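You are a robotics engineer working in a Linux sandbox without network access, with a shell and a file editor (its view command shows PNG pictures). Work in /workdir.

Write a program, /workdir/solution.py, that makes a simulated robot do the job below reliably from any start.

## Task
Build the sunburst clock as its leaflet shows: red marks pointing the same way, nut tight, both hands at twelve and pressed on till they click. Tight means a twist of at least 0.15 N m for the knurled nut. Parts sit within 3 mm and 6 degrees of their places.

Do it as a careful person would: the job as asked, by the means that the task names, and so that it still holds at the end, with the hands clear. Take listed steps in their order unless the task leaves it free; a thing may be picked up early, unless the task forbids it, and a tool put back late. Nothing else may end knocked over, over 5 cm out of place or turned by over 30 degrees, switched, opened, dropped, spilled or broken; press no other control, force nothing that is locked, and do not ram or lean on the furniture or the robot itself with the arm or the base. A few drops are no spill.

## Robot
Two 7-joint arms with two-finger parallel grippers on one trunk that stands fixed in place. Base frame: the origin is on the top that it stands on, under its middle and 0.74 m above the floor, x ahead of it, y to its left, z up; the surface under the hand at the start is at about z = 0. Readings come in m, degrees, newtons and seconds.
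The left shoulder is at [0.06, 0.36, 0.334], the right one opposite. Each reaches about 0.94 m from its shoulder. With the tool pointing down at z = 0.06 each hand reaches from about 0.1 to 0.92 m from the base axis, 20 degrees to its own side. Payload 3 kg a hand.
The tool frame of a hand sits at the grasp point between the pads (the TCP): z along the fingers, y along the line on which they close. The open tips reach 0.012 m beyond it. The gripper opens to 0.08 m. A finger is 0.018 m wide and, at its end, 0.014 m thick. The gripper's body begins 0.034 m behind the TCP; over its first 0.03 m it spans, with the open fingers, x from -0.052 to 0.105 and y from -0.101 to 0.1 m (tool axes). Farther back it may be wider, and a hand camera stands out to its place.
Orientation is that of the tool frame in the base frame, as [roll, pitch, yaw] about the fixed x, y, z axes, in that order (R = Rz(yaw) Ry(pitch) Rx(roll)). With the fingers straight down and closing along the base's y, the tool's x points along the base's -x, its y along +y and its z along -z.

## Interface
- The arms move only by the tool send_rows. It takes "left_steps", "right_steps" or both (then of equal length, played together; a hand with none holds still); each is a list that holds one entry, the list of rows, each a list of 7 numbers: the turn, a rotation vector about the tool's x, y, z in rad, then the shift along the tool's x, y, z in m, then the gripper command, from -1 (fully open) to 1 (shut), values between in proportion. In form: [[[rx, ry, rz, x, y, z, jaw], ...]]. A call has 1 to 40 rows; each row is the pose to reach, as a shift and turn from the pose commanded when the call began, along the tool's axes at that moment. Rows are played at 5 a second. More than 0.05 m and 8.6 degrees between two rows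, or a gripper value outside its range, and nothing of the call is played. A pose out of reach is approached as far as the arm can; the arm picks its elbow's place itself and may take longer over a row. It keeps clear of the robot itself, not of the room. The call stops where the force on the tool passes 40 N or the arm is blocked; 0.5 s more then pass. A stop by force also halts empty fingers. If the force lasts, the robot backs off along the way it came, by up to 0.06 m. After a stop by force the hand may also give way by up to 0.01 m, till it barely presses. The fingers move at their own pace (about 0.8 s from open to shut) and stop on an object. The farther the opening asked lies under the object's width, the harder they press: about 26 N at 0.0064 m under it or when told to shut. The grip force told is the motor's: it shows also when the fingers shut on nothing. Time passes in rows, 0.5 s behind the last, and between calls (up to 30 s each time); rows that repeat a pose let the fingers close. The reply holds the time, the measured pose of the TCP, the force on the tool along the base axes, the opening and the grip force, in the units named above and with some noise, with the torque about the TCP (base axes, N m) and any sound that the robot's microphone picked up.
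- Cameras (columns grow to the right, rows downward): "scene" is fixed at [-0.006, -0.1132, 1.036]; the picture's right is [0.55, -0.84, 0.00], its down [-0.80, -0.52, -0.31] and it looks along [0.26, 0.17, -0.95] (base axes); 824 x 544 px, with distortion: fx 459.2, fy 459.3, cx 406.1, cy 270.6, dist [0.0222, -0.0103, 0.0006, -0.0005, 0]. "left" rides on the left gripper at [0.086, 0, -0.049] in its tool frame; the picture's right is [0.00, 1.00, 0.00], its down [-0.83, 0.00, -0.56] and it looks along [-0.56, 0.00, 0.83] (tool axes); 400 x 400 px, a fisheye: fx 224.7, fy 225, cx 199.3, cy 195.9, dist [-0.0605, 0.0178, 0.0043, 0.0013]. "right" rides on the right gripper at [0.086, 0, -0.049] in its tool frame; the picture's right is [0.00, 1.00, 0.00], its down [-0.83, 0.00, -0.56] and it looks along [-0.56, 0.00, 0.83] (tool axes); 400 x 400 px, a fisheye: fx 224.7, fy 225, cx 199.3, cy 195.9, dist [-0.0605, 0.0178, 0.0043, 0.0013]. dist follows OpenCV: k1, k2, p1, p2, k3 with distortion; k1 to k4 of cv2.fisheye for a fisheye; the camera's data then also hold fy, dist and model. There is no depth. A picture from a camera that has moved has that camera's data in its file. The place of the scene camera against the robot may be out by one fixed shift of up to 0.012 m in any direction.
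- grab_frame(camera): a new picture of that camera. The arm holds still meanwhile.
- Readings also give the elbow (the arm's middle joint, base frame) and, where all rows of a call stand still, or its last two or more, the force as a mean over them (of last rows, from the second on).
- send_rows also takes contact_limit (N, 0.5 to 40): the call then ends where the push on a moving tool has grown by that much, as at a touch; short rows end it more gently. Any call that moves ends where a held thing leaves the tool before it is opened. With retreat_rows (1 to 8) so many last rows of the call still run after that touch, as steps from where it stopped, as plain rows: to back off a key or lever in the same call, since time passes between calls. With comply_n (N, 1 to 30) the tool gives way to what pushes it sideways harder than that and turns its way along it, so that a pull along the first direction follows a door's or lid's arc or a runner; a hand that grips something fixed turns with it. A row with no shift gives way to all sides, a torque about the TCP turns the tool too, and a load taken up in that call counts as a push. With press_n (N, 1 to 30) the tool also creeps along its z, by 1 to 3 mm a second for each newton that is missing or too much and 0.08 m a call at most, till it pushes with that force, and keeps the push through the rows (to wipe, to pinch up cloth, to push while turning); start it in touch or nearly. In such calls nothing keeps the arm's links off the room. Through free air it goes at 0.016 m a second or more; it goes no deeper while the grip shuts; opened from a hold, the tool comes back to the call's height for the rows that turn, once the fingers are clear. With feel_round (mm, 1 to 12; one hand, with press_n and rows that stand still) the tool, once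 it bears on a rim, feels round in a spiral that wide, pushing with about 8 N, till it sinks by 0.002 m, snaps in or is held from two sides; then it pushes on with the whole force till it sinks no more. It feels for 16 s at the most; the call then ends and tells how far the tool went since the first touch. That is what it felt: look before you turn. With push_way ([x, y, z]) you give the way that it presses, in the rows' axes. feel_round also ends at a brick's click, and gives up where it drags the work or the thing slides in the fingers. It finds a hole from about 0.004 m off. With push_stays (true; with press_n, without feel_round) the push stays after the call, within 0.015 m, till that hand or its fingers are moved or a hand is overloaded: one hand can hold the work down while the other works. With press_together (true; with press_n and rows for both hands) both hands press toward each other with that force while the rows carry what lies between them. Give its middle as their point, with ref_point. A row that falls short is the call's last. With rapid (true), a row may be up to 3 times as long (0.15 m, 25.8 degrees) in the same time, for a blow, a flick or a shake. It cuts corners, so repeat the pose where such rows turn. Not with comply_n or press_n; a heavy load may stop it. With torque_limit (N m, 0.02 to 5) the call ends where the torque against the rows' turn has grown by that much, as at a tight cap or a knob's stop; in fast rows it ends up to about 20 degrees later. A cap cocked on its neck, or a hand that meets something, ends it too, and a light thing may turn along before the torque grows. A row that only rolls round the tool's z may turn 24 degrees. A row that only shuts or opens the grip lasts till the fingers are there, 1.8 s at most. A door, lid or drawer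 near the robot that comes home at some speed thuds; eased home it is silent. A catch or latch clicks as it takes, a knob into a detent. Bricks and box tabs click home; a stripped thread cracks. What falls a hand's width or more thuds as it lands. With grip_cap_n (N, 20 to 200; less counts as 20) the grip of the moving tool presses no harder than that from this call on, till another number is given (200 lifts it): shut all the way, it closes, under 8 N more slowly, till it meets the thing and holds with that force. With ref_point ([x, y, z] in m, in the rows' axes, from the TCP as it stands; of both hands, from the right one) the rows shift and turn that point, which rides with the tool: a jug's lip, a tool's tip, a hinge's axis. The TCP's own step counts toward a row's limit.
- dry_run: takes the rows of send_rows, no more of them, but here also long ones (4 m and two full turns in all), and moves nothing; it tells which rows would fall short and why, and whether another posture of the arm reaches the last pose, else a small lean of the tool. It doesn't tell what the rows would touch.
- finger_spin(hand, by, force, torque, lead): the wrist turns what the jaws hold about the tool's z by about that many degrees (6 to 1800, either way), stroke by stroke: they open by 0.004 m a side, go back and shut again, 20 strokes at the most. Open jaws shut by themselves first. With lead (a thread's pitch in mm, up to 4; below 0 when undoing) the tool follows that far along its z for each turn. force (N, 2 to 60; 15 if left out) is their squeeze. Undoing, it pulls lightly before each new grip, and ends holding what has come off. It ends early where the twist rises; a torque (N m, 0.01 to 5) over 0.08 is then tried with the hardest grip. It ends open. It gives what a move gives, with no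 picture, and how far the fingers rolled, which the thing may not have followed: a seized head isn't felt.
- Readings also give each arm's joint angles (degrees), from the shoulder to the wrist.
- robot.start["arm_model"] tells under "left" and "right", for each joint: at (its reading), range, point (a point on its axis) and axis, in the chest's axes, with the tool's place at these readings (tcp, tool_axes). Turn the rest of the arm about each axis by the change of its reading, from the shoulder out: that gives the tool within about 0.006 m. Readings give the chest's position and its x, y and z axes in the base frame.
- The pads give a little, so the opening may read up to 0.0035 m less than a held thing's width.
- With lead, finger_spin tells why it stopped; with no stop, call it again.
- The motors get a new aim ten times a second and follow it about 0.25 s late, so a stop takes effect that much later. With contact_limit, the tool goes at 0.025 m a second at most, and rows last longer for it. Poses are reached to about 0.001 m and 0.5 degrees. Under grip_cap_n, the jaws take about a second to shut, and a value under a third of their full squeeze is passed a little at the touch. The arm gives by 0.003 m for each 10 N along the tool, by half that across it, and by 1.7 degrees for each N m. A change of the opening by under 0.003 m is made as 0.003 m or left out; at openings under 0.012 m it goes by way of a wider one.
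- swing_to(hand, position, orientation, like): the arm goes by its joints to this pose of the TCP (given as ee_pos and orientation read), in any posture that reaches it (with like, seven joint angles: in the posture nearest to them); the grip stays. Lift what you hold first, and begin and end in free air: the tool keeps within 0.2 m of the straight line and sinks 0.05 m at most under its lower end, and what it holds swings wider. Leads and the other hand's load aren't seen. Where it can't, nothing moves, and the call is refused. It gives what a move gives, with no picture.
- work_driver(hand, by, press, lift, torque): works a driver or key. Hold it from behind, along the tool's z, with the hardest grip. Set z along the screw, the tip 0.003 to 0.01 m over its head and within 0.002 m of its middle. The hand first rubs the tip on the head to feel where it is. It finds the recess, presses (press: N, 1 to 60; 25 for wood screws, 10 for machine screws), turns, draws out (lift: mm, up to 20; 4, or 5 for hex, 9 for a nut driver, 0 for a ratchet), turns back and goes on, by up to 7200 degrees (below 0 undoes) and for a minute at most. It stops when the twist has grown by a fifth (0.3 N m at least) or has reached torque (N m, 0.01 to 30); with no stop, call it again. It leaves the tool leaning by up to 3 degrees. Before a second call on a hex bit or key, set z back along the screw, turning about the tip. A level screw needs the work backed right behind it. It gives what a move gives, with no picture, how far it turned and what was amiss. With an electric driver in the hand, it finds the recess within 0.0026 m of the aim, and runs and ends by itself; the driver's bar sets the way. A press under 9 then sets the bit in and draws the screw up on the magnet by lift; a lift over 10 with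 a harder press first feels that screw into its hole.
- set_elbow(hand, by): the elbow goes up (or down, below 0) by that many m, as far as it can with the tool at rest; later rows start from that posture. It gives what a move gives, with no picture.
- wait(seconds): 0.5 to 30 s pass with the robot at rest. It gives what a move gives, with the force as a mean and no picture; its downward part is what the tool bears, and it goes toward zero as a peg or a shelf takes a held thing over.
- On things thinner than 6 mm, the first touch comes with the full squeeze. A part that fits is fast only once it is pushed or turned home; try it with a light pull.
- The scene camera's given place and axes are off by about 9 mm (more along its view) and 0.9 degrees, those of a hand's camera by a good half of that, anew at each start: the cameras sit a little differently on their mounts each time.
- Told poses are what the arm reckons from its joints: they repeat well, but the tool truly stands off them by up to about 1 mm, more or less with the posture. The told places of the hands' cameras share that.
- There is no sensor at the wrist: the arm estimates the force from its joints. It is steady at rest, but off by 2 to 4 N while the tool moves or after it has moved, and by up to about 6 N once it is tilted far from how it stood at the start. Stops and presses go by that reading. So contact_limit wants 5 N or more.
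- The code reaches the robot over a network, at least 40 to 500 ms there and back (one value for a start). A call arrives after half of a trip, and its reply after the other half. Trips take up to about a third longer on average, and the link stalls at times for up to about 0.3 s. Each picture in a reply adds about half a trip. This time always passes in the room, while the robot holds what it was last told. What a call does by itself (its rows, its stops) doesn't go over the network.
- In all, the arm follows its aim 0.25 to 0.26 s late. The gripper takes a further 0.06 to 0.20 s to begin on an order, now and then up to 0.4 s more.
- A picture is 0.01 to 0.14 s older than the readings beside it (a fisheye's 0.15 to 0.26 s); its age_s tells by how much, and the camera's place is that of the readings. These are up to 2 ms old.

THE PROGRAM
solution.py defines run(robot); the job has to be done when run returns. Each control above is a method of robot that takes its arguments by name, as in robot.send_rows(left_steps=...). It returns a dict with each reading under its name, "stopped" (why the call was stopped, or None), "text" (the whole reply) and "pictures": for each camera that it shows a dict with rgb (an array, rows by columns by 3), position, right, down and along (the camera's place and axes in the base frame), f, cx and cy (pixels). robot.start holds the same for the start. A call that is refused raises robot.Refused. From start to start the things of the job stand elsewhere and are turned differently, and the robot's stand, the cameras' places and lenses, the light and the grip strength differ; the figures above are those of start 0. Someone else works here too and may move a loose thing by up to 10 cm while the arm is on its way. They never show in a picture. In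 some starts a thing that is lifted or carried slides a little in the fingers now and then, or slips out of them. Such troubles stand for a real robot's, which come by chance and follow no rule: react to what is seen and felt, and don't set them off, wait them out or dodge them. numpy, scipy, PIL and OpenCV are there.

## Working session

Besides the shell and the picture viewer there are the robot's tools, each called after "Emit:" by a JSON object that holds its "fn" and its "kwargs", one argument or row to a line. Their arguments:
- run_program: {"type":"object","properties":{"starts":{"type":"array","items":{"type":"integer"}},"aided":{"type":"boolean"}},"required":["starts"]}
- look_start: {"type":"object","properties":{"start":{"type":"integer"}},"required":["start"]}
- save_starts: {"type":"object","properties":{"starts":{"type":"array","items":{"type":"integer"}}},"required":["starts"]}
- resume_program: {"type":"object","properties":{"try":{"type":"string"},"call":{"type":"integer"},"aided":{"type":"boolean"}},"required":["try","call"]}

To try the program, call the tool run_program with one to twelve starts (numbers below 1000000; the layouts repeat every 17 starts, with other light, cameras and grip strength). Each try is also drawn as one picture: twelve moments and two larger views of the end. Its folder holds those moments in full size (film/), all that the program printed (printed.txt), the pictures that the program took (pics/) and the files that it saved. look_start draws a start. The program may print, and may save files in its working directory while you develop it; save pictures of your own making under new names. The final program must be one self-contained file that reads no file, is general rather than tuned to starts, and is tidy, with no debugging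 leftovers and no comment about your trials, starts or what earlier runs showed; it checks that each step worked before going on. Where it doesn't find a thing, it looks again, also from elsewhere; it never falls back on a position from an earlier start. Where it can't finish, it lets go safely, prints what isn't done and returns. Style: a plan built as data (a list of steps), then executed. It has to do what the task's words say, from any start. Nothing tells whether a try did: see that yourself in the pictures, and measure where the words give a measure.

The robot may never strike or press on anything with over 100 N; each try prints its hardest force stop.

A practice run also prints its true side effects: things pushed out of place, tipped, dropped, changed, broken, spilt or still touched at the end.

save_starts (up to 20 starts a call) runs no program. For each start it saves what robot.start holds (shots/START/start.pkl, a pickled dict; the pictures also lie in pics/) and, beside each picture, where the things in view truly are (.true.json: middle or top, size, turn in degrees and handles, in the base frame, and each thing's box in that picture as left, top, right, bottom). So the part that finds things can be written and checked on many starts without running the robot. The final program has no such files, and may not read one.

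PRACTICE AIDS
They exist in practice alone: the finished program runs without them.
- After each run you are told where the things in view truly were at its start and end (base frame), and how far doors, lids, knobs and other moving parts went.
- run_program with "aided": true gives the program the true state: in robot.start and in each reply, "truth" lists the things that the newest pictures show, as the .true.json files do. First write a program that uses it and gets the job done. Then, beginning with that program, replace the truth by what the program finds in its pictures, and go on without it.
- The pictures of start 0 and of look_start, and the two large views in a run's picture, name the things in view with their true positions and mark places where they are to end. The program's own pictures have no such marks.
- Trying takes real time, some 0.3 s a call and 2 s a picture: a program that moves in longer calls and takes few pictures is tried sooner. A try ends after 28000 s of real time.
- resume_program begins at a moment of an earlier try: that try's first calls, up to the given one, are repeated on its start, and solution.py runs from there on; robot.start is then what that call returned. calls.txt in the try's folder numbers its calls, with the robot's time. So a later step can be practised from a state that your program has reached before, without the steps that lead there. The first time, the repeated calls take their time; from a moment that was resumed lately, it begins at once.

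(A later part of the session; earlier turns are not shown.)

View /workdir/dev/m0.png

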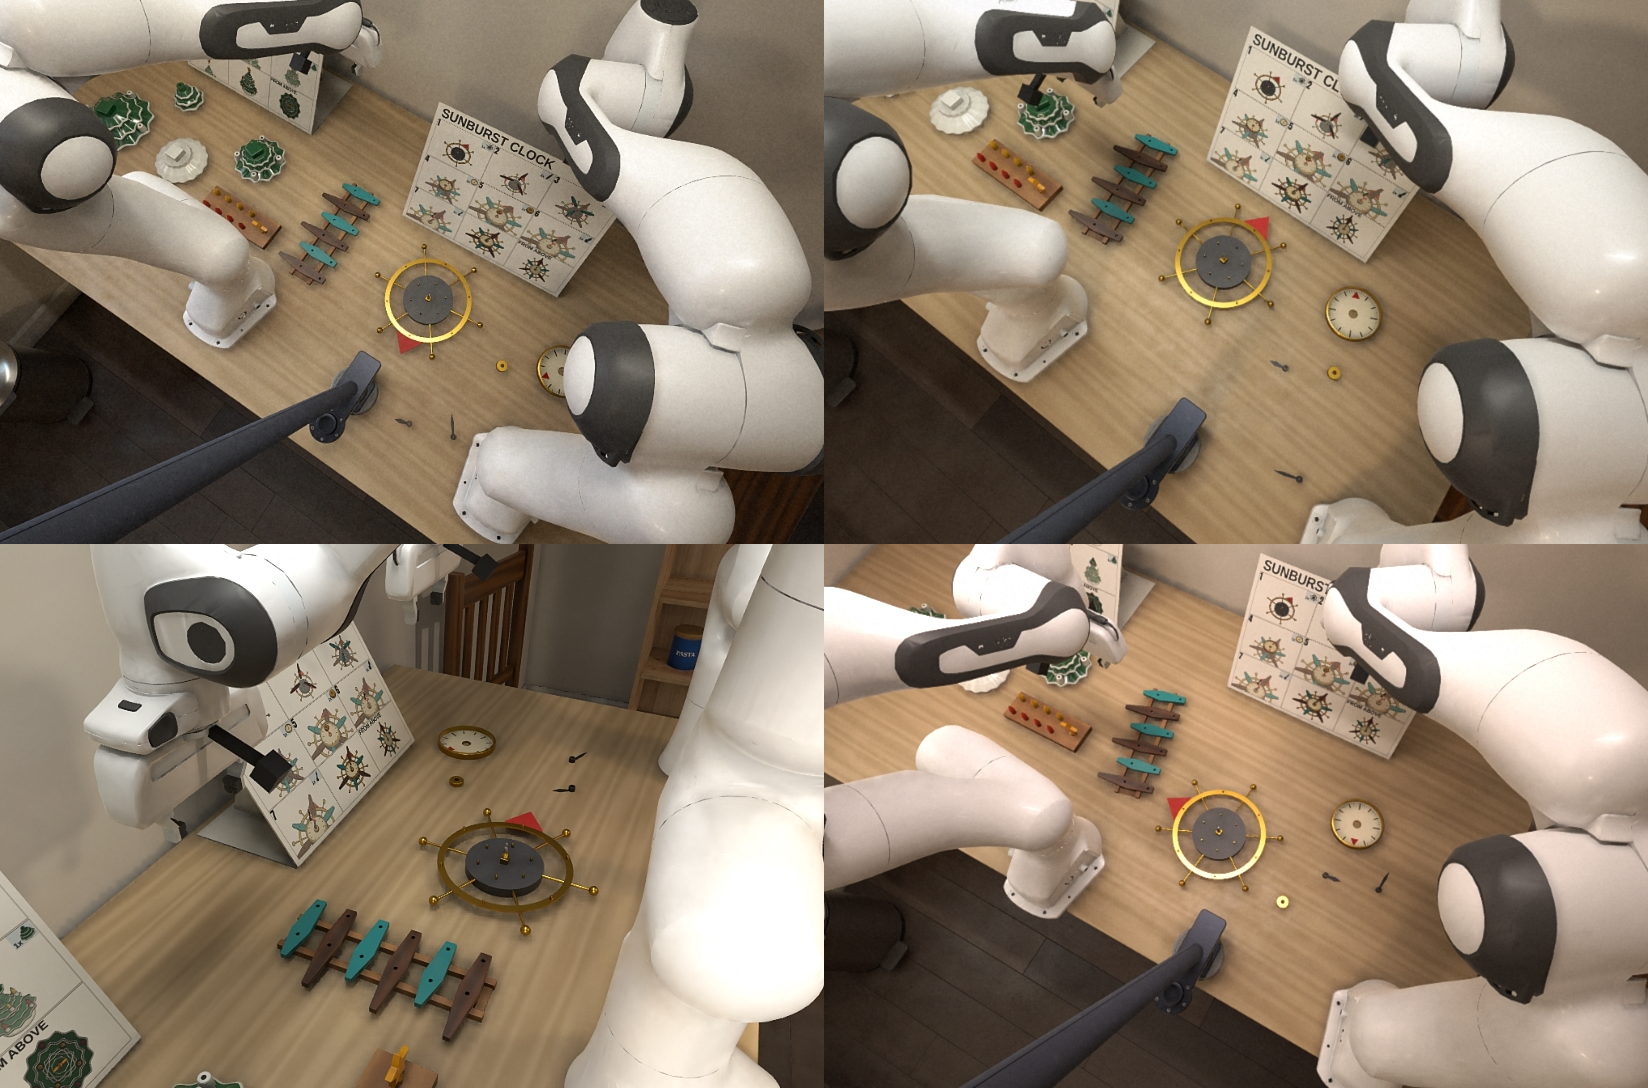

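View /workdir/dev/m1.png

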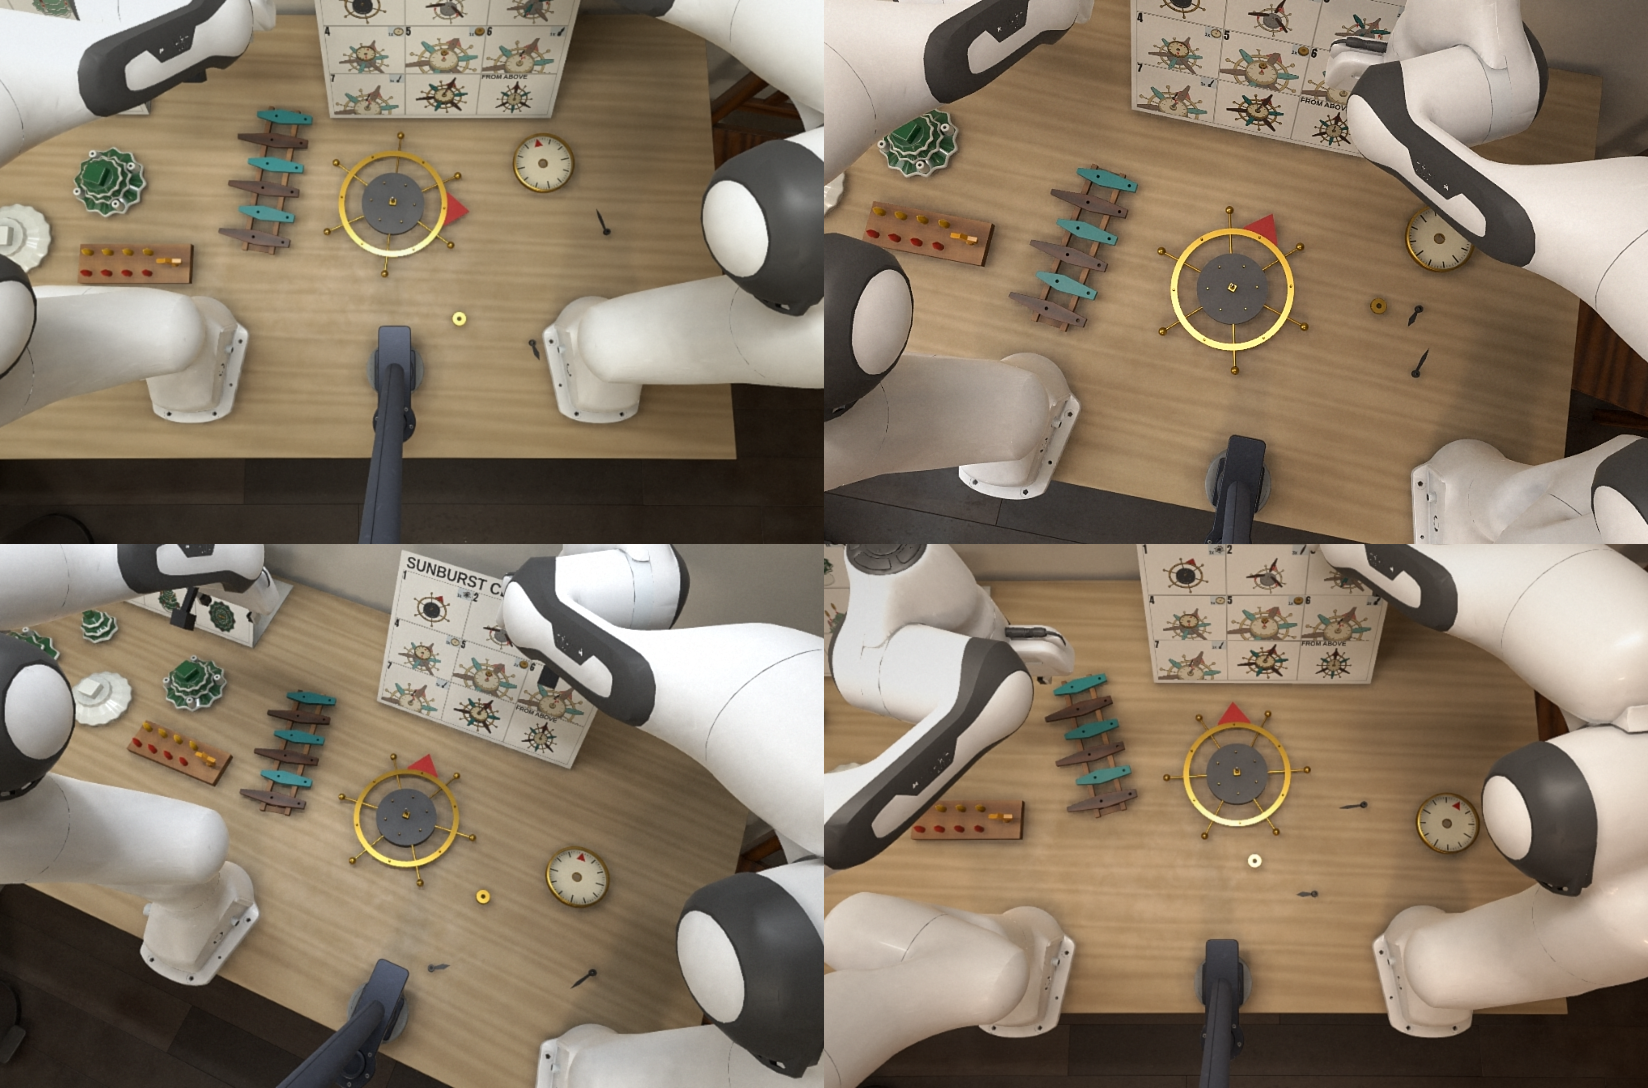

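View /workdir/dev/m2.png

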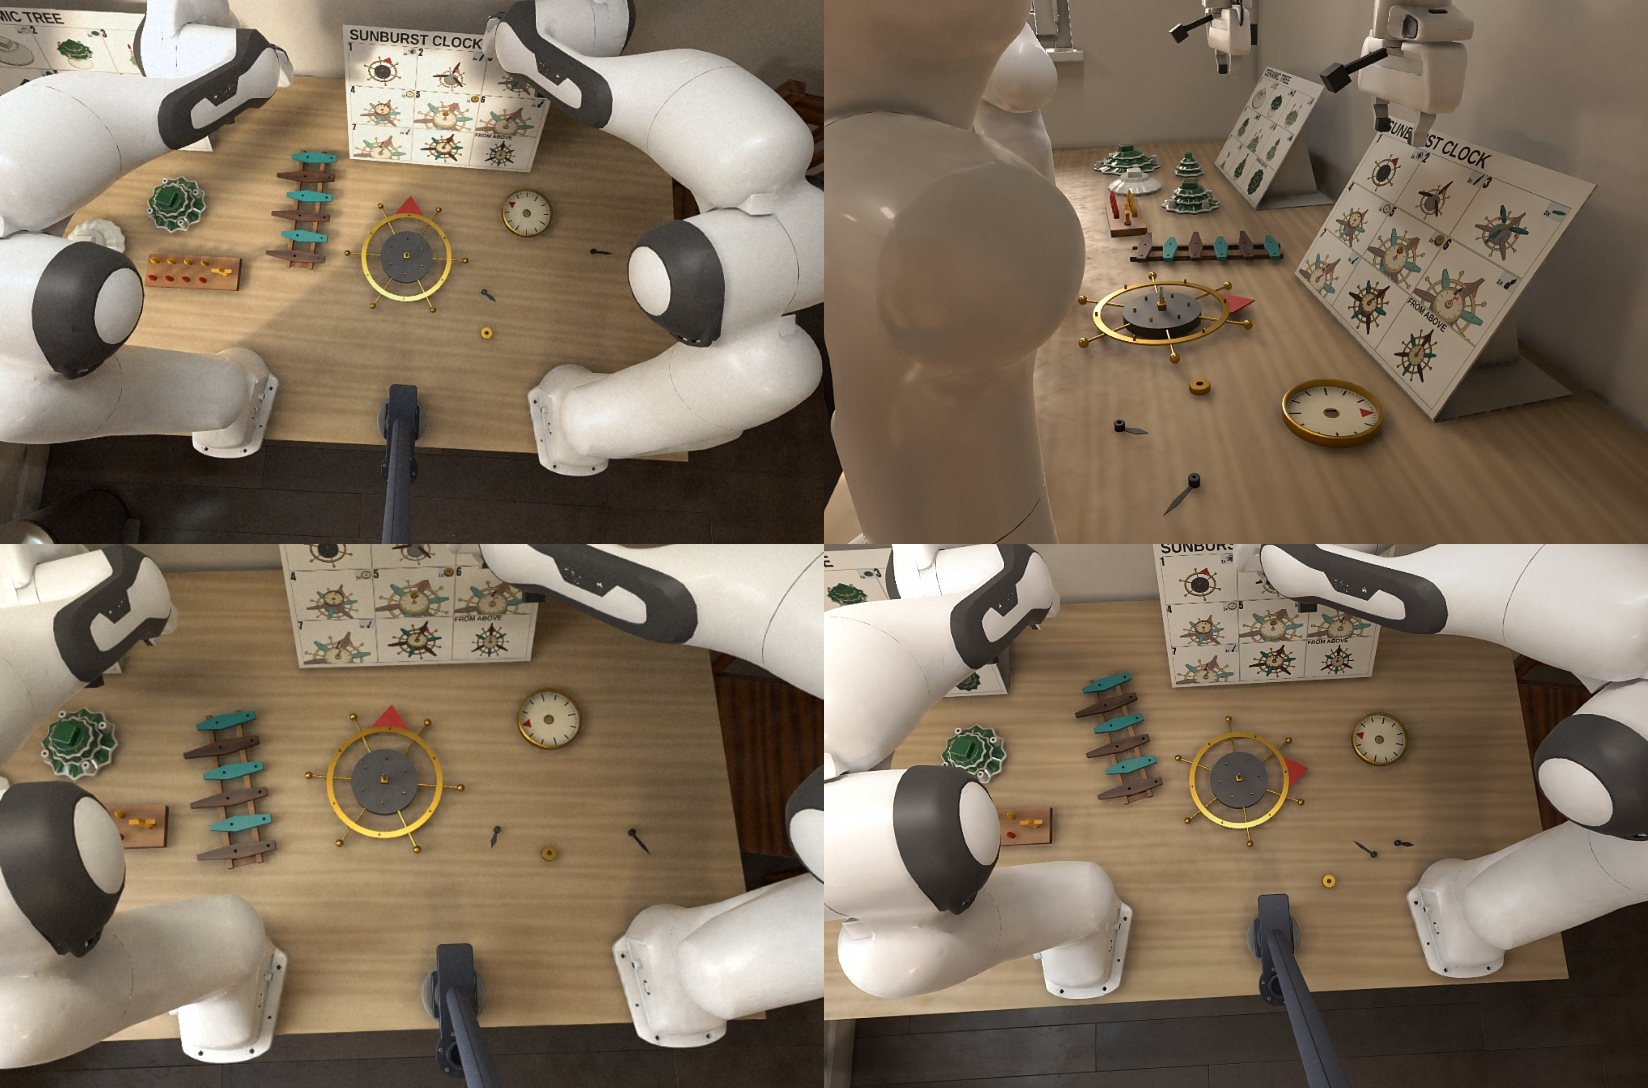

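View /workdir/dev/m3.png

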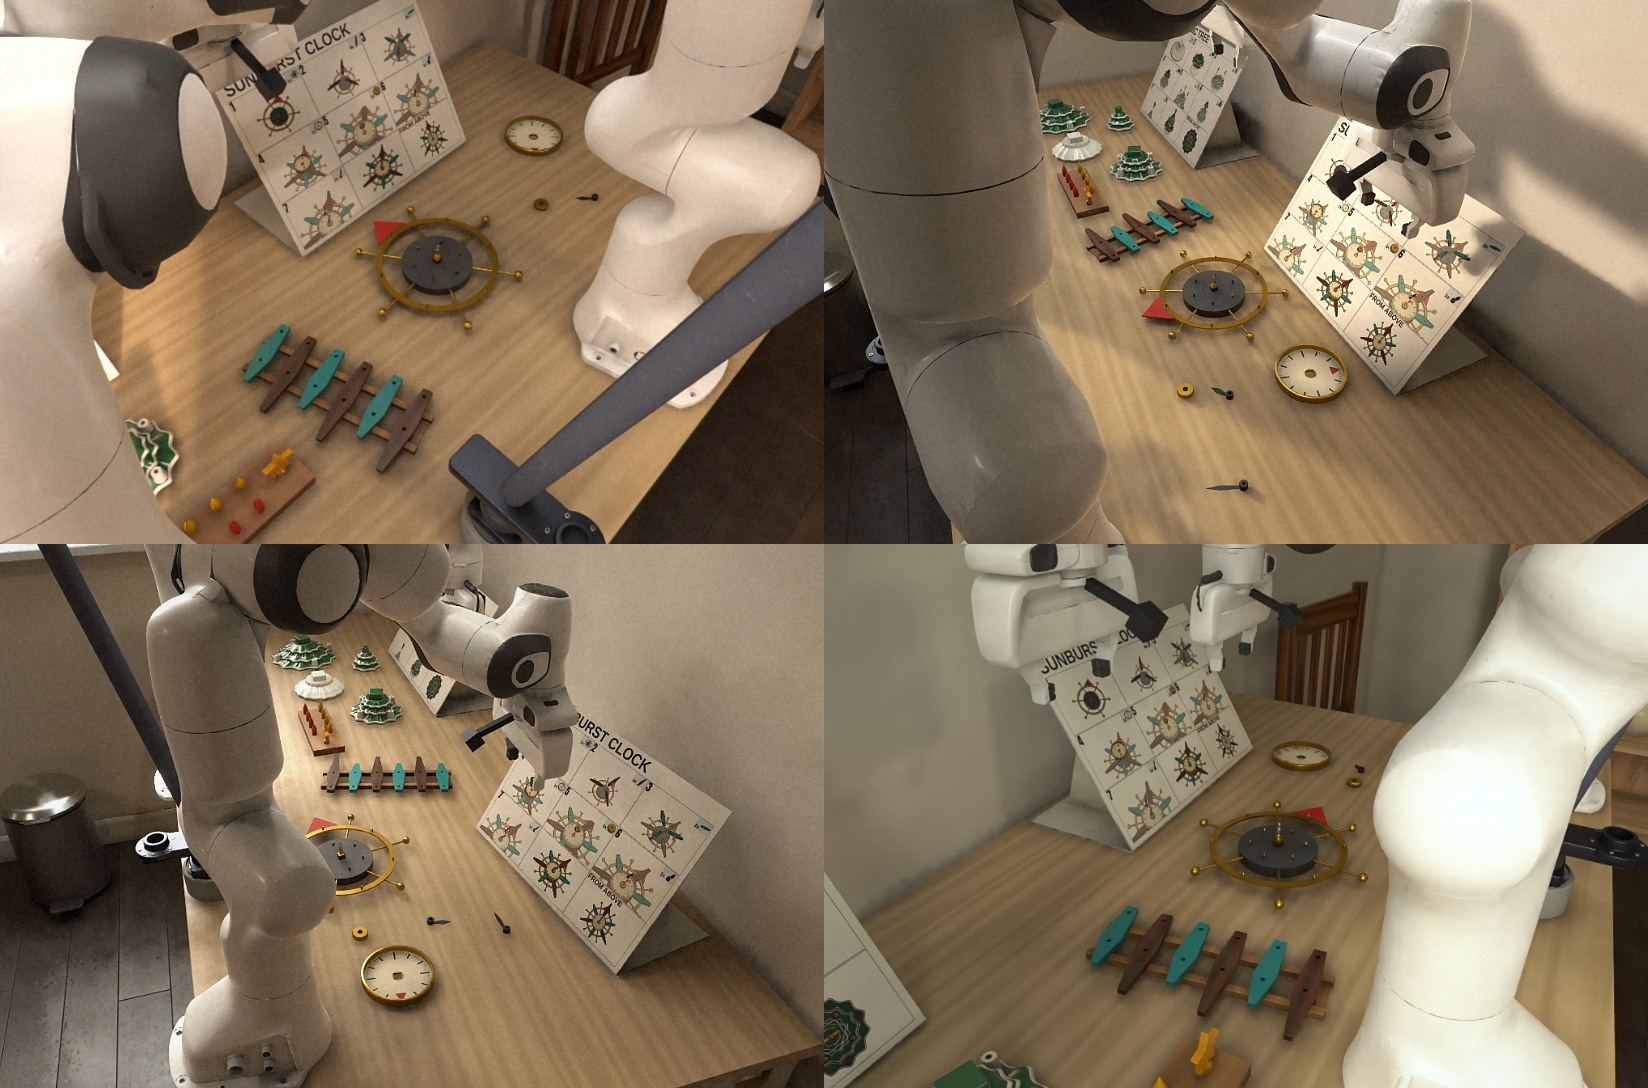

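```bash
cd /workdir; cat > dev/lib.py <<'E'
import numpy as np, cv2, pickle, os, time
from scipy.spatial.transform import Rotation as Rot, Slerp
np.set_printoptions(precision=4, suppress=True, linewidth=200)
def pose(p,R):
    T=np.eye(4); T[:3,:3]=R; T[:3,3]=p; return T
def rz(d): return Rot.from_euler('z',d,degrees=True).as_matrix()
def ry(d): return Rot.from_euler('y',d,degrees=True).as_matrix()
def rx(d): return Rot.from_euler('x',d,degrees=True).as_matrix()
DOWN=np.diag([-1.,1,-1])
def down(yaw=0,tilt=0): return rz(yaw)@DOWN@ry(tilt)
def meas(r,h): return pose(r[h+'_ee_pos'],Rot.from_euler('xyz',r[h+'_orientation'],degrees=True).as_matrix())
class Arm:
    def __init__(s,robot,h):
        s.r=robot; s.h=h; s.last=robot.start; s.cmd=meas(robot.start,h); s.jaw=1-2*robot.start[h+'_finger_gap']/0.08
        s.jaw=float(np.clip(s.jaw,-1,1))
        if robot.start[h+'_grip_force']>3: s.jaw=1.
    def rows(s,Ts,jaws=None,**kw):
        inv=np.linalg.inv(s.cmd); rows=[]
        for i,T in enumerate(Ts):
            D=inv@T
            rows.append([*map(float,Rot.from_matrix(D[:3,:3]).as_rotvec()),*map(float,D[:3,3]),float(s.jaw if jaws is None else jaws[i])])
        r=s.r.send_rows(**{s.h+'_steps':[rows]},**kw)
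        s.last=r; s.jaw=rows[-1][6]
        s.cmd=Ts[-1] if not r['stopped'] and 'press_n' not in kw else meas(r,s.h)
        return r
    def path(s,A,B,step=0.04,ang=8):
        n=int(max(1,np.ceil(np.linalg.norm(B[:3,3]-A[:3,3])/step),np.ceil(np.degrees(Rot.from_matrix(A[:3,:3].T@B[:3,:3]).magnitude())/ang)))
        sl=Slerp([0,1],Rot.from_matrix([A[:3,:3],B[:3,:3]]))
        return [pose(A[:3,3]+(B[:3,3]-A[:3,3])*k/n,sl(k/n).as_matrix()) for k in range(1,n+1)]
    def go(s,*Bs,step=0.04,ang=8,hold=0,**kw):
        P=[];A=s.cmd
        for B in Bs: P+=s.path(A,B,step,ang); A=B
        P+=[P[-1]]*hold
        for i in range(0,len(P),40):
            r=s.rows(P[i:i+40],**kw)
            if r['stopped']: print('STOP',r['text']); break
        return r
    def grip(s,gap,n=2,**kw):
        return s.rows([s.cmd]*n,[1-2*gap/0.08]*n,**kw)
    def snap(s,name):
        r=s.r.grab_frame(camera=s.h)
        pickle.dump(r,open(name+'.pkl','wb'))
        return r
CAMP=np.array([0.086,0,-0.049])
def tool_for_cam(cp,R): return pose(np.array(cp)-R@CAMP,R)
E
cat > solution.py <<'E'
import sys; sys.path.insert(0,'/workdir/dev')
from lib import *
def run(robot):
    print(os.getcwd(), [a for a in dir(robot) if not a.startswith('_')])
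    T={t['name']:t for t in robot.start['truth']}
    print(robot.start['truth'])
    L=Arm(robot,'left'); R=Arm(robot,'right')
    lf=np.array(T['clock leaflet']['centre'])
    r=R.go(pose([0.42,-0.15,0.33],down()))
    print(r['text']); print(r.keys(), r['pictures'].keys())
    n=np.array([-np.cos(np.radians(32)),0,np.sin(np.radians(32))]); up=np.array([n[2],0,-n[0]])
    k=0
    for u,y in [(0.0,0),(0.075,0.13),(0.075,0),(0.075,-0.13),(-0.02,-0.13),(-0.02,0),(-0.02,0.13),(-0.09,0.13),(-0.09,0),(-0.09,-0.13)]:
        d=0.25 if k==0 else 0.135
        cp=lf+up*u+n*d+[0,y,0]
        r=R.go(tool_for_cam(cp,down(0,-20)),hold=1)
        print(k,R.cmd[:3,3],r['right_ee_pos'],r['right_orientation'],r['right_joint angles'])
        r=R.snap(f'leaf{k}'); k+=1
    print(r['text'])
E
```

```text
(no output)
```

```bash
cd /workdir; python3 -c "
import sys; sys.path.insert(0,'dev')
from lib import *
R=down(0,-20); print(R, R@np.array([-0.56,0,0.83]))
R=down(0,20); print(R, R@np.array([-0.56,0,0.83]))
"
```

```text
[[-0.9397  0.      0.342 ]
 [ 0.      1.      0.    ]
 [-0.342   0.     -0.9397]] [ 0.8101  0.     -0.5884]
[[-0.9397  0.     -0.342 ]
 [ 0.      1.      0.    ]
 [ 0.342   0.     -0.9397]] [ 0.2424  0.     -0.9715]
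```

Emit:
{"fn": "run_program", "kwargs": {
  "starts": [8],
  "aided": true
}}

```text
start 8: the program ran to its end; ended at 22 s after 21 calls; force stops 0; side effects: none; picture: runs/002_start8/film.png
truly, at the start (base frame, m): clock back middle [0.358, 0.007, 0.028], turned -91.0 degrees; long brown ray middle [0.337, 0.254, 0.014], turned 86.0 degrees; long brown ray middle [0.43, 0.25, 0.014], turned 88.0 degrees; long brown ray middle [0.524, 0.247, 0.014], turned 90.0 degrees; short teal ray middle [0.383, 0.238, 0.014], turned 86.0 degrees; short teal ray middle [0.477, 0.235, 0.014], turned 88.0 degrees; short teal ray middle [0.571, 0.231, 0.014], turned 90.0 degrees; clock dial middle [0.466, -0.262, 0.007], turned -31.0 degrees; knurled nut middle [0.188, -0.175, 0.005], turned 163.0 degrees; short hour hand middle [0.271, -0.18, 0.005], turned 144.0 degrees; long minute hand middle [0.383, -0.433, 0.005], turned 177.0 degrees; clock leaflet middle [0.667, -0.062, 0.133], turned -92.0 degrees; ray rest middle [0.451, 0.241, 0.005], turned -92.0 degrees; medium tree tier middle [0.445, 0.535, 0.031], turned -108.0 degrees; star middle [0.29, 0.4, 0.035], turned -90.0 degrees; yellow peg light middle [0.309, 0.447, 0.025], turned -150.0 degrees
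truly, at the end (base frame, m): clock back middle [0.358, 0.007, 0.028], turned -91.0 degrees; long brown ray middle [0.337, 0.254, 0.014], turned 86.0 degrees; long brown ray middle [0.43, 0.25, 0.014], turned 88.0 degrees; long brown ray middle [0.524, 0.247, 0.014], turned 90.0 degrees; short teal ray middle [0.383, 0.238, 0.014], turned 86.0 degrees; short teal ray middle [0.477, 0.235, 0.014], turned 88.0 degrees; short teal ray middle [0.571, 0.231, 0.014], turned 90.0 degrees; clock dial middle [0.466, -0.262, 0.007], turned -31.0 degrees; knurled nut middle [0.188, -0.175, 0.005], turned 163.0 degrees; short hour hand middle [0.271, -0.18, 0.005], turned 144.0 degrees; long minute hand middle [0.383, -0.433, 0.005], turned 177.0 degrees; clock leaflet middle [0.667, -0.062, 0.133], turned -92.0 degrees; ray rest middle [0.451, 0.241, 0.005], turned -92.0 degrees; medium tree tier middle [0.445, 0.535, 0.031], turned -108.0 degrees; star middle [0.29, 0.4, 0.035], turned -90.0 degrees; yellow peg light middle [0.309, 0.447, 0.025], turned -150.0 degrees
: [0.309, 0.447, 0.025], 'size': [0.012, 0.012, 0.038], 'yaw': -150.0, 'tilt': 0, 'foot_top_z': [0.006, 0.044]}]
t: 2.2
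left_ee_pos: [0.5946, 0.3185, 0.2589]
left_orientation: [-180.0, 0.0, -180.0]
left_force: [1.0, -0.4, 0.7]
left_ft_torque: [0.01, 0.13, 0.06]
left_finger_gap: 0.0799
left_grip_force: 0.0
left_joint angles: [2.4, 3.0, 2.0, 126.3, -0.1, 50.6, 4.5]
left_elbow: [0.1581, 0.3531, 0.645]
right_ee_pos: [0.4196, -0.1503, 0.3299]
right_orientation: [-180.0, 0.1, -180.0]
right_force: [0.7, -0.7, 0.8]
right_ft_torque: [0.16, 0.33, 0.21]
right_finger_gap: 0.0799
right_grip_force: 0.0
right_joint angles: [16.8, -23.3, 12.6, 142.7, 5.6, 60.1, 25.7]
right_elbow: [0.0062, -0.357, 0.6561]
right joints allow a turn about the tool's z of: [130.0, -290.0]
chest position: [-0.0, 0.0001, 0.334]
chest axes: [[1.0, -0.0001, 0.0], [0.0001, 1.0, 0.0], [0.0, 0.0, 1.0]]
dict_keys(['stopped', 'text', 't', 'left_ee_pos', 'left_orientation', 'left_force', 'left_ft_torque', 'left_finger_gap', 'left_grip_force', 'left_joint angles', 'left_elbow', 'right_ee_pos', 'right_orientation', 'right_force', 'right_ft_torque', 'right_finger_gap', 'right_grip_force', 'right_joint angles', 'right_elbow', "right joints allow a turn about the tool's z of", 'chest position', 'chest axes', 'truth', 'pictures']) dict_keys([])
0 [ 0.5526 -0.062   0.2488] [0.5517, -0.0615, 0.2481] [-180.0, 20.0, 179.9] [13.0, 5.1, 19.1, 131.0, -25.3, 29.4, 52.5]
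1 [0.6898 0.068  0.2515] [0.6901, 0.0679, 0.2509] [-180.0, 20.0, 179.9] [22.4, 36.0, 17.4, 84.9, -29.9, 47.4, 53.3]
2 [ 0.6898 -0.062   0.2515] [0.6899, -0.0623, 0.2517] [179.9, 20.1, 179.9] [10.7, 23.6, 17.0, 104.9, -25.9, 36.7, 44.3]
3 [ 0.6898 -0.192   0.2515] [0.6901, -0.1921, 0.2516] [179.9, 20.1, 179.9] [-0.6, 15.9, 16.3, 116.9, -19.1, 29.5, 29.6]
4 [ 0.6395 -0.192   0.1709] [0.6398, -0.192, 0.1702] [-180.0, 20.1, 179.9] [3.6, 17.7, 11.1, 128.1, -28.6, 16.9, 39.9]
5 [ 0.6395 -0.062   0.1709] [0.6392, -0.0616, 0.1704] [180.0, 20.0, 179.9] [15.0, 24.4, 12.5, 116.2, -33.7, 25.3, 54.6]
6 [0.6395 0.068  0.1709] [0.6395, 0.0683, 0.1705] [180.0, 20.0, 179.9] [26.5, 35.0, 12.8, 98.0, -33.8, 35.8, 61.8]
7 [0.6024 0.068  0.1116] [0.602, 0.0676, 0.1115] [180.0, 20.1, 179.9] [30.3, 36.7, 9.2, 104.3, -38.9, 28.4, 69.8]
8 [ 0.6024 -0.062   0.1116] [0.6023, -0.0621, 0.1116] [180.0, 20.1, 179.9] [21.4, 27.1, 5.7, 121.6, -41.3, 17.2, 64.4]
9 [ 0.6024 -0.192   0.1116] [0.6028, -0.1921, 0.1111] [179.9, 20.1, 179.9] [8.6, 21.6, 4.4, 132.6, -43.4, 8.5, 54.5]
taken
```

```bash
cd /workdir; ls runs runs/002_start8 runs/002_start8/*/; head -c 600 runs/002_start8/printed.txt; echo; cat runs/002_start8/calls.txt | head; tail -30 runs/002_start8/printed.txt
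```

```text
runs:
002_start8

runs/002_start8:
calls.txt
film
film.png
leaf0.pkl
leaf1.pkl
leaf2.pkl
leaf3.pkl
leaf4.pkl
leaf5.pkl
leaf6.pkl
leaf7.pkl
leaf8.pkl
leaf9.pkl
pics
printed.txt
solution.py

runs/002_start8/film/:
00_0s.png
01_0s.png
02_6s.png
03_6s.png
04_6s.png
05_12s.png
06_12s.png
07_18s.png
08_18s.png
09_18s.png
10_22s.png
11_22s.png

runs/002_start8/pics/:
000_left.json
000_left.png
000_right.json
000_right.png
000_scene.json
000_scene.png
003_right.json
003_right.png
006_right.json
006_right.png
008_right.json
008_right.png
010_right.json
010_right.png
013_right.json
013_right.png
015_right.json
015_right.png
017_right.json
017_right.png
020_right.json
020_right.png
022_right.json
022_right.png
024_right.json
024_right.png
/workdir/runs/002_start8 ['Refused', 'start']
[{'name': 'clock back', 'centre': [0.358, 0.007, 0.028], 'size': [0.278, 0.263, 0.056], 'yaw': -91.0, 'tilt': 0, 'foot_top_z': [0.0, 0.056]}, {'name': 'long brown ray', 'centre': [0.337, 0.254, 0.014], 'size': [0.132, 0.027, 0.008], 'yaw': 86.0, 'tilt': 0, 'foot_top_z': [0.01, 0.018]}, {'name': 'long brown ray', 'centre': [0.43, 0.25, 0.014], 'size': [0.132, 0.027, 0.008], 'yaw': 88.0, 'tilt': 0, 'foot_top_z': [0.01, 0.018]}, {'name': 'long brown ray', 'centre': [0.524, 0.247, 0.014], 'size': [0.132, 0.027, 0.008], 'yaw': 90.0, 'tilt': 0, 'foot_top
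1 2.2 s send_rows
2 4.2 s send_rows
3 4.4 s grab_frame
4 6.3 s send_rows
5 6.5 s grab_frame
6 8.3 s send_rows
7 8.5 s grab_frame
8 10.3 s send_rows
9 10.5 s grab_frame
10 12.1 s send_rows
left_orientation: [-180.0, 0.0, -180.0]
left_force: [1.0, -0.4, 0.7]
left_ft_torque: [0.01, 0.13, 0.06]
left_finger_gap: 0.0799
left_grip_force: 0.0
left_joint angles: [2.4, 3.0, 2.0, 126.3, -0.1, 50.6, 4.5]
left_elbow: [0.1581, 0.3531, 0.645]
right_ee_pos: [0.4196, -0.1503, 0.3299]
right_orientation: [-180.0, 0.1, -180.0]
right_force: [0.7, -0.7, 0.8]
right_ft_torque: [0.16, 0.33, 0.21]
right_finger_gap: 0.0799
right_grip_force: 0.0
right_joint angles: [16.8, -23.3, 12.6, 142.7, 5.6, 60.1, 25.7]
right_elbow: [0.0062, -0.357, 0.6561]
right joints allow a turn about the tool's z of: [130.0, -290.0]
chest position: [-0.0, 0.0001, 0.334]
chest axes: [[1.0, -0.0001, 0.0], [0.0001, 1.0, 0.0], [0.0, 0.0, 1.0]]
dict_keys(['stopped', 'text', 't', 'left_ee_pos', 'left_orientation', 'left_force', 'left_ft_torque', 'left_finger_gap', 'left_grip_force', 'left_joint angles', 'left_elbow', 'right_ee_pos', 'right_orientation', 'right_force', 'right_ft_torque', 'right_finger_gap', 'right_grip_force', 'right_joint angles', 'right_elbow', "right joints allow a turn about the tool's z of", 'chest position', 'chest axes', 'truth', 'pictures']) dict_keys([])
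0 [ 0.5526 -0.062   0.2488] [0.5517, -0.0615, 0.2481] [-180.0, 20.0, 179.9] [13.0, 5.1, 19.1, 131.0, -25.3, 29.4, 52.5]
1 [0.6898 0.068  0.2515] [0.6901, 0.0679, 0.2509] [-180.0, 20.0, 179.9] [22.4, 36.0, 17.4, 84.9, -29.9, 47.4, 53.3]
2 [ 0.6898 -0.062   0.2515] [0.6899, -0.0623, 0.2517] [179.9, 20.1, 179.9] [10.7, 23.6, 17.0, 104.9, -25.9, 36.7, 44.3]
3 [ 0.6898 -0.192   0.2515] [0.6901, -0.1921, 0.2516] [179.9, 20.1, 179.9] [-0.6, 15.9, 16.3, 116.9, -19.1, 29.5, 29.6]
4 [ 0.6395 -0.192   0.1709] [0.6398, -0.192, 0.1702] [-180.0, 20.1, 179.9] [3.6, 17.7, 11.1, 128.1, -28.6, 16.9, 39.9]
5 [ 0.6395 -0.062   0.1709] [0.6392, -0.0616, 0.1704] [180.0, 20.0, 179.9] [15.0, 24.4, 12.5, 116.2, -33.7, 25.3, 54.6]
6 [0.6395 0.068  0.1709] [0.6395, 0.0683, 0.1705] [180.0, 20.0, 179.9] [26.5, 35.0, 12.8, 98.0, -33.8, 35.8, 61.8]
7 [0.6024 0.068  0.1116] [0.602, 0.0676, 0.1115] [180.0, 20.1, 179.9] [30.3, 36.7, 9.2, 104.3, -38.9, 28.4, 69.8]
8 [ 0.6024 -0.062   0.1116] [0.6023, -0.0621, 0.1116] [180.0, 20.1, 179.9] [21.4, 27.1, 5.7, 121.6, -41.3, 17.2, 64.4]
9 [ 0.6024 -0.192   0.1116] [0.6028, -0.1921, 0.1111] [179.9, 20.1, 179.9] [8.6, 21.6, 4.4, 132.6, -43.4, 8.5, 54.5]
taken
```

```bash
cd /workdir; cat > dev/show.py <<'E'
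import pickle, sys, numpy as np, cv2
from PIL import Image
def load(f):
    r=pickle.load(open(f,'rb')); return r
def pic(r): return list(r['pictures'].values())[0]
def grid(ims,cols,out):
    ims=list(ims)
    while len(ims)%cols: ims.append(np.zeros_like(ims[0]))
    Image.fromarray(np.vstack([np.hstack(ims[i:i+cols]) for i in range(0,len(ims),cols)])).save(out)
E
python3 -c "
import sys; sys.path.insert(0,'dev')
from show import *
ims=[cv2.resize(pic(load(f'runs/002_start8/leaf{k}.pkl'))['rgb'][::-1,::-1][100:380,40:360],None,fx=2,fy=2,interpolation=cv2.INTER_CUBIC) for k in [1,2,3,6,5,4,7,8,9]]
grid(ims,3,'dev/v.png')"
```

```text
(no output)
```

View /workdir/dev/v.png

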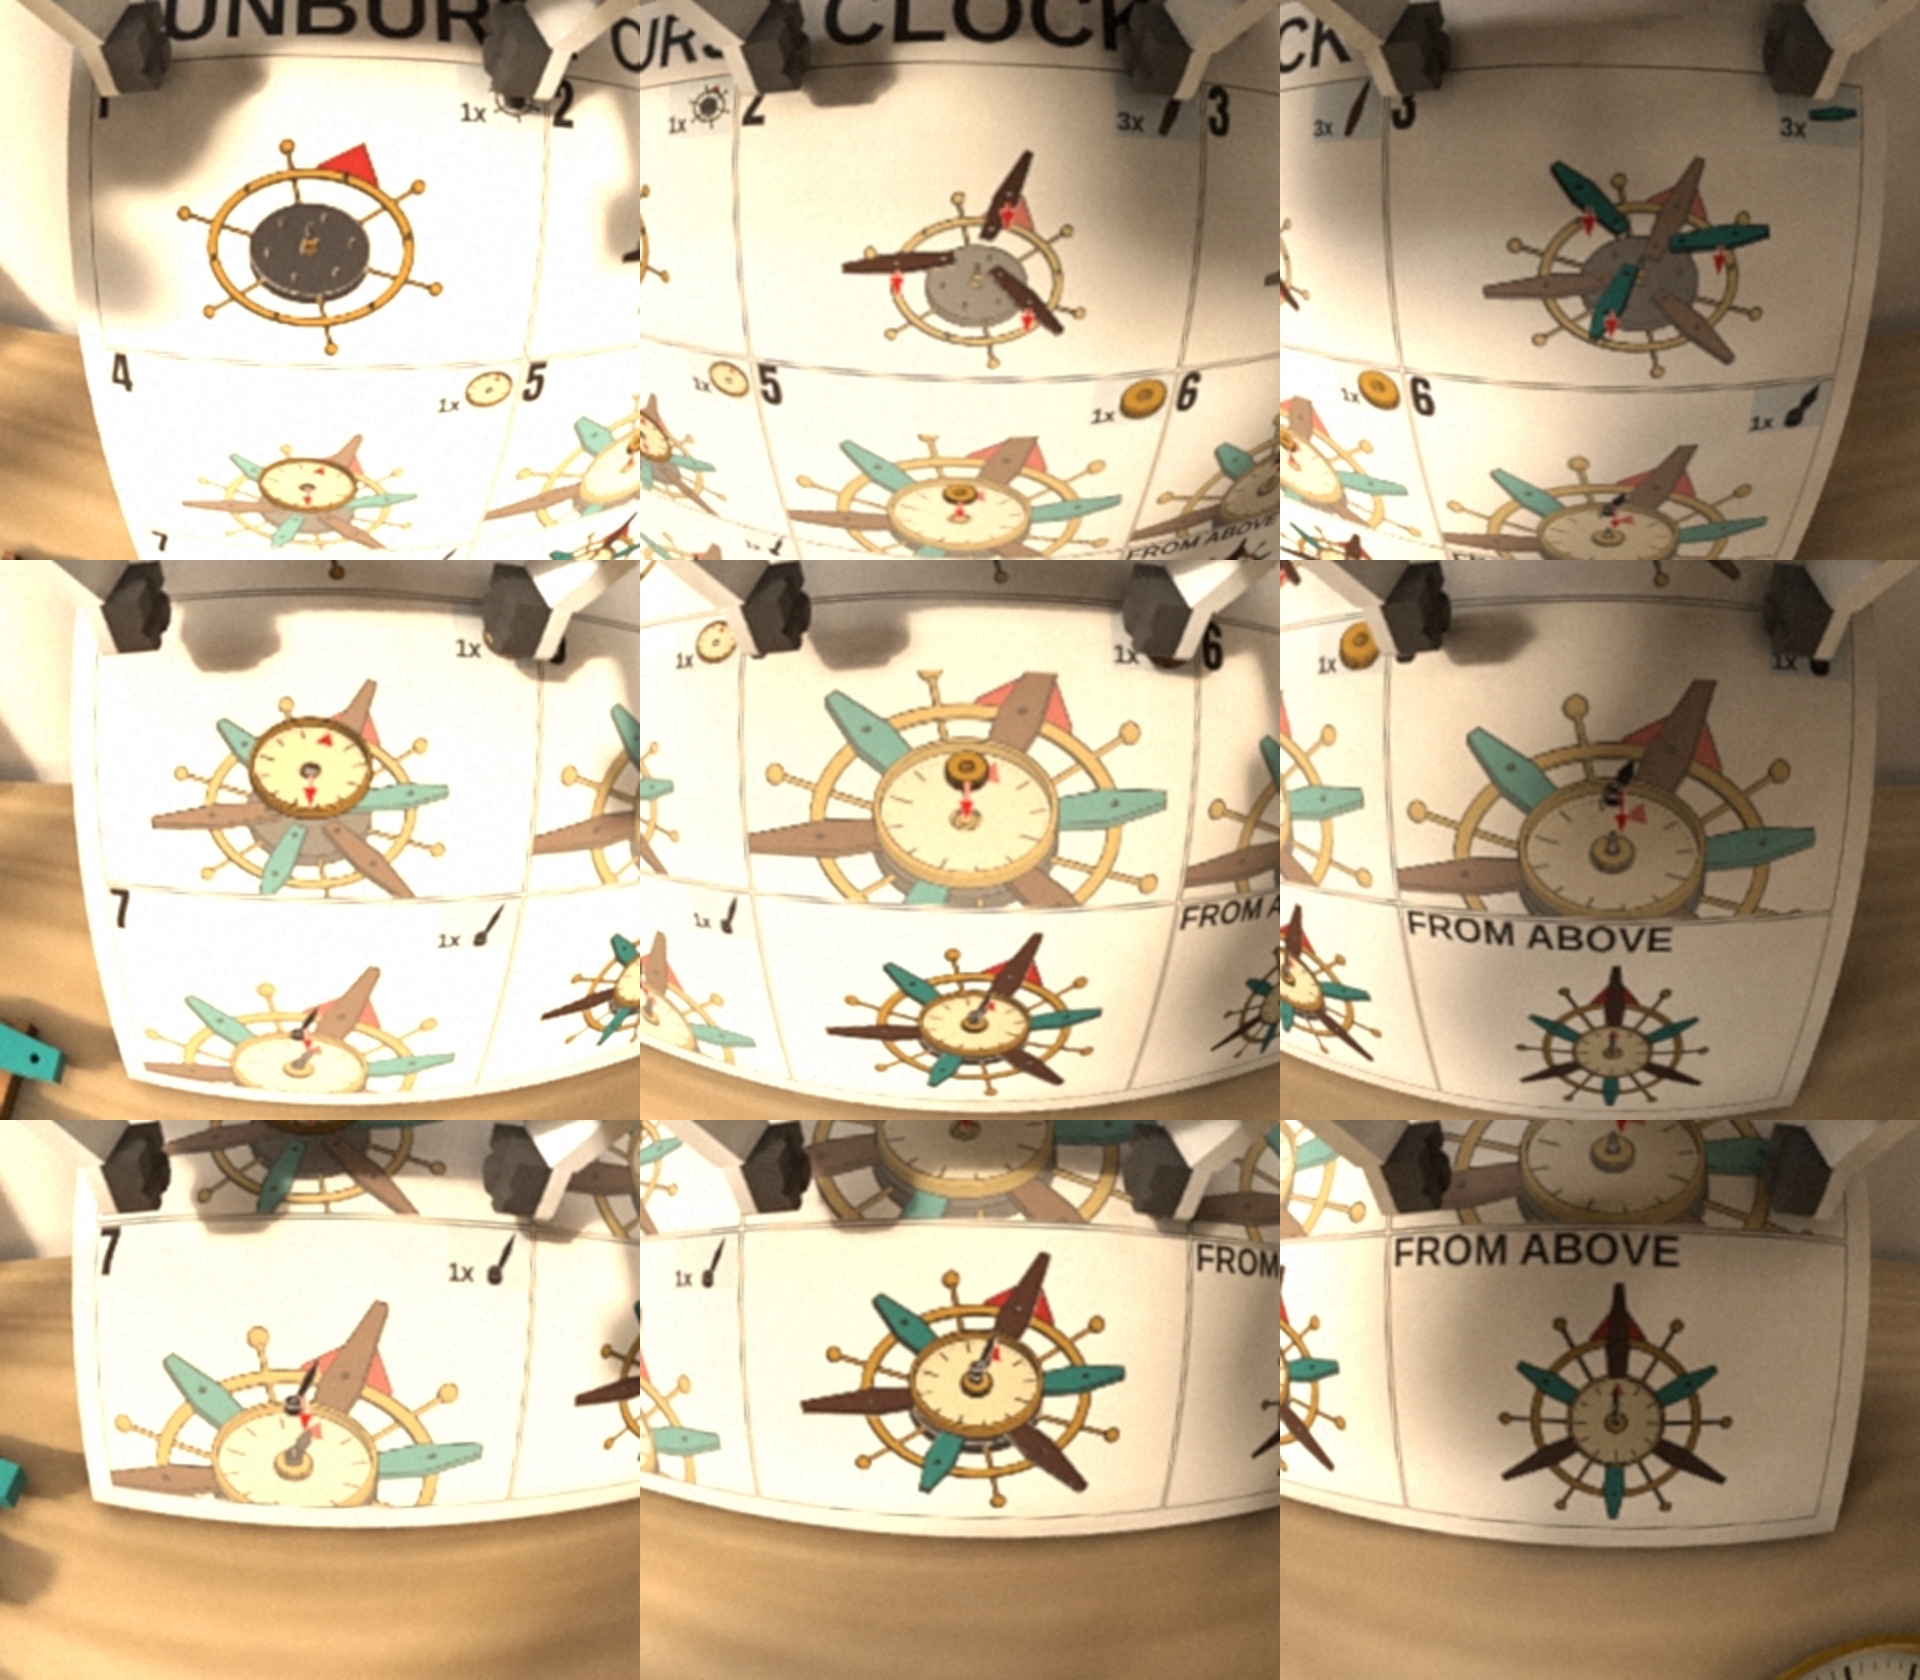

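```bash
cd /workdir; cat >> dev/lib.py <<'E'
CAMA=np.array([-0.5626,0,0.8267])
def view(target,dist,yaw,tilt,off=0):
    R=down(yaw,tilt); a=R@ry(off)@CAMA
    return tool_for_cam(np.array(target)-a*dist,R)
E
cat > solution.py <<'E'
import sys; sys.path.insert(0,'/workdir/dev')
from lib import *
def run(robot):
    T={t['name']:t for t in robot.start['truth']}
    L=Arm(robot,'left'); R=Arm(robot,'right')
    def shots(A,name,c,vs,up=0.2):
        for k,(d,yaw,tilt,dx,dy) in enumerate(vs):
            V=view(np.array(c)+[dx,dy,0],d,yaw,tilt)
            if k==0:
                U=V.copy(); U[2,3]=max(A.cmd[2,3],up); U0=A.cmd.copy(); U0[2,3]=U[2,3]
                A.go(U0,U)
            r=A.go(V,hold=2)
            print(name,k,V[:3,3],r[A.h+'_ee_pos'],r[A.h+'_orientation'],r[A.h+'_joint angles'])
            A.snap(f'{name}{k}')
    b=np.array(T['clock back']['centre'])
    R.go(pose([0.42,-0.15,0.3],down()))
    shots(R,'back',b,[(0.25,0,30,0,0),(0.18,0,20,0,0),(0.15,0,0,0,0),(0.15,45,0,0,0),(0.15,90,0,0,0),(0.15,135,0,0,0),(0.15,-45,0,0,0),(0.15,-90,0,0,0),(0.11,0,-10,0,0),(0.11,60,-10,0,0),(0.11,60,-20,0,0),(0.12,0,0,0.085,0),(0.12,90,0,0,-0.085)])
    small=[(0.14,0,25,0,0),(0.11,0,0,0,0),(0.11,60,0,0,0),(0.11,120,0,0,0),(0.11,-60,0,0,0),(0.11,-60,-15,0,0)]
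    shots(R,'dial',T['clock dial']['centre'],[(d+0.015,a,b_,c,e) for d,a,b_,c,e in small])
    small=[(0.13,0,25,0,0),(0.11,0,0,0,0),(0.11,60,0,0,0),(0.11,-60,0,0,0),(0.11,-60,-15,0,0)]
    shots(R,'min',T['long minute hand']['centre'],small)
    shots(R,'hour',T['short hour hand']['centre'],small)
    shots(R,'nut',T['knurled nut']['centre'],small)
    R.go(pose([0.35,-0.35,0.3],down()))
    shots(L,'ray',[0.43,0.24,0.018],[(0.25,0,30,0,0),(0.14,0,25,0,0),(0.12,0,0,0,0),(0.12,-90,0,0,0),(0.12,90,0,0,0),(0.12,-90,-15,0,0),(0.12,-45,0,0,0)])
    shots(L,'lback',b,[(0.25,0,30,0,0),(0.15,0,0,0,0),(0.15,-45,0,0,0),(0.15,-90,0,0,0),(0.15,-135,0,0,0),(0.15,45,0,0,0)])
E
python3 -c "
import sys; sys.path.insert(0,'dev')
from lib import *
for d,t in [(0.11,-10),(0.11,-20),(0.11,0),(0.11,-15),(0.13,25),(0.15,0)]:
    V=view([0,0,0],d,0,t); print(d,t,V[:3,3],(V@[-0.052,0,-0.034,1])[:3],(V@[0.105,0,-0.034,1])[:3])
"
```

```text
0.11 -10 [0.0165 0.     0.0455] [0.0618 0.     0.088 ] [-0.0928  0.      0.0607]
0.11 -20 [0.0083 0.     0.0477] [0.0456 0.     0.0974] [-0.102   0.      0.0437]
0.11 0 [0.0241 0.     0.0419] [0.0761 0.     0.0759] [-0.0809  0.      0.0759]
0.11 -15 [0.0124 0.     0.0467] [0.0539 0.     0.093 ] [-0.0978  0.      0.0524]
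0.13 25 [0.0364 0.     0.0476] [0.0979 0.     0.0564] [-0.0444  0.      0.1227]
0.15 0 [0.0016 0.     0.075 ] [0.0536 0.     0.109 ] [-0.1034  0.      0.109 ]
```

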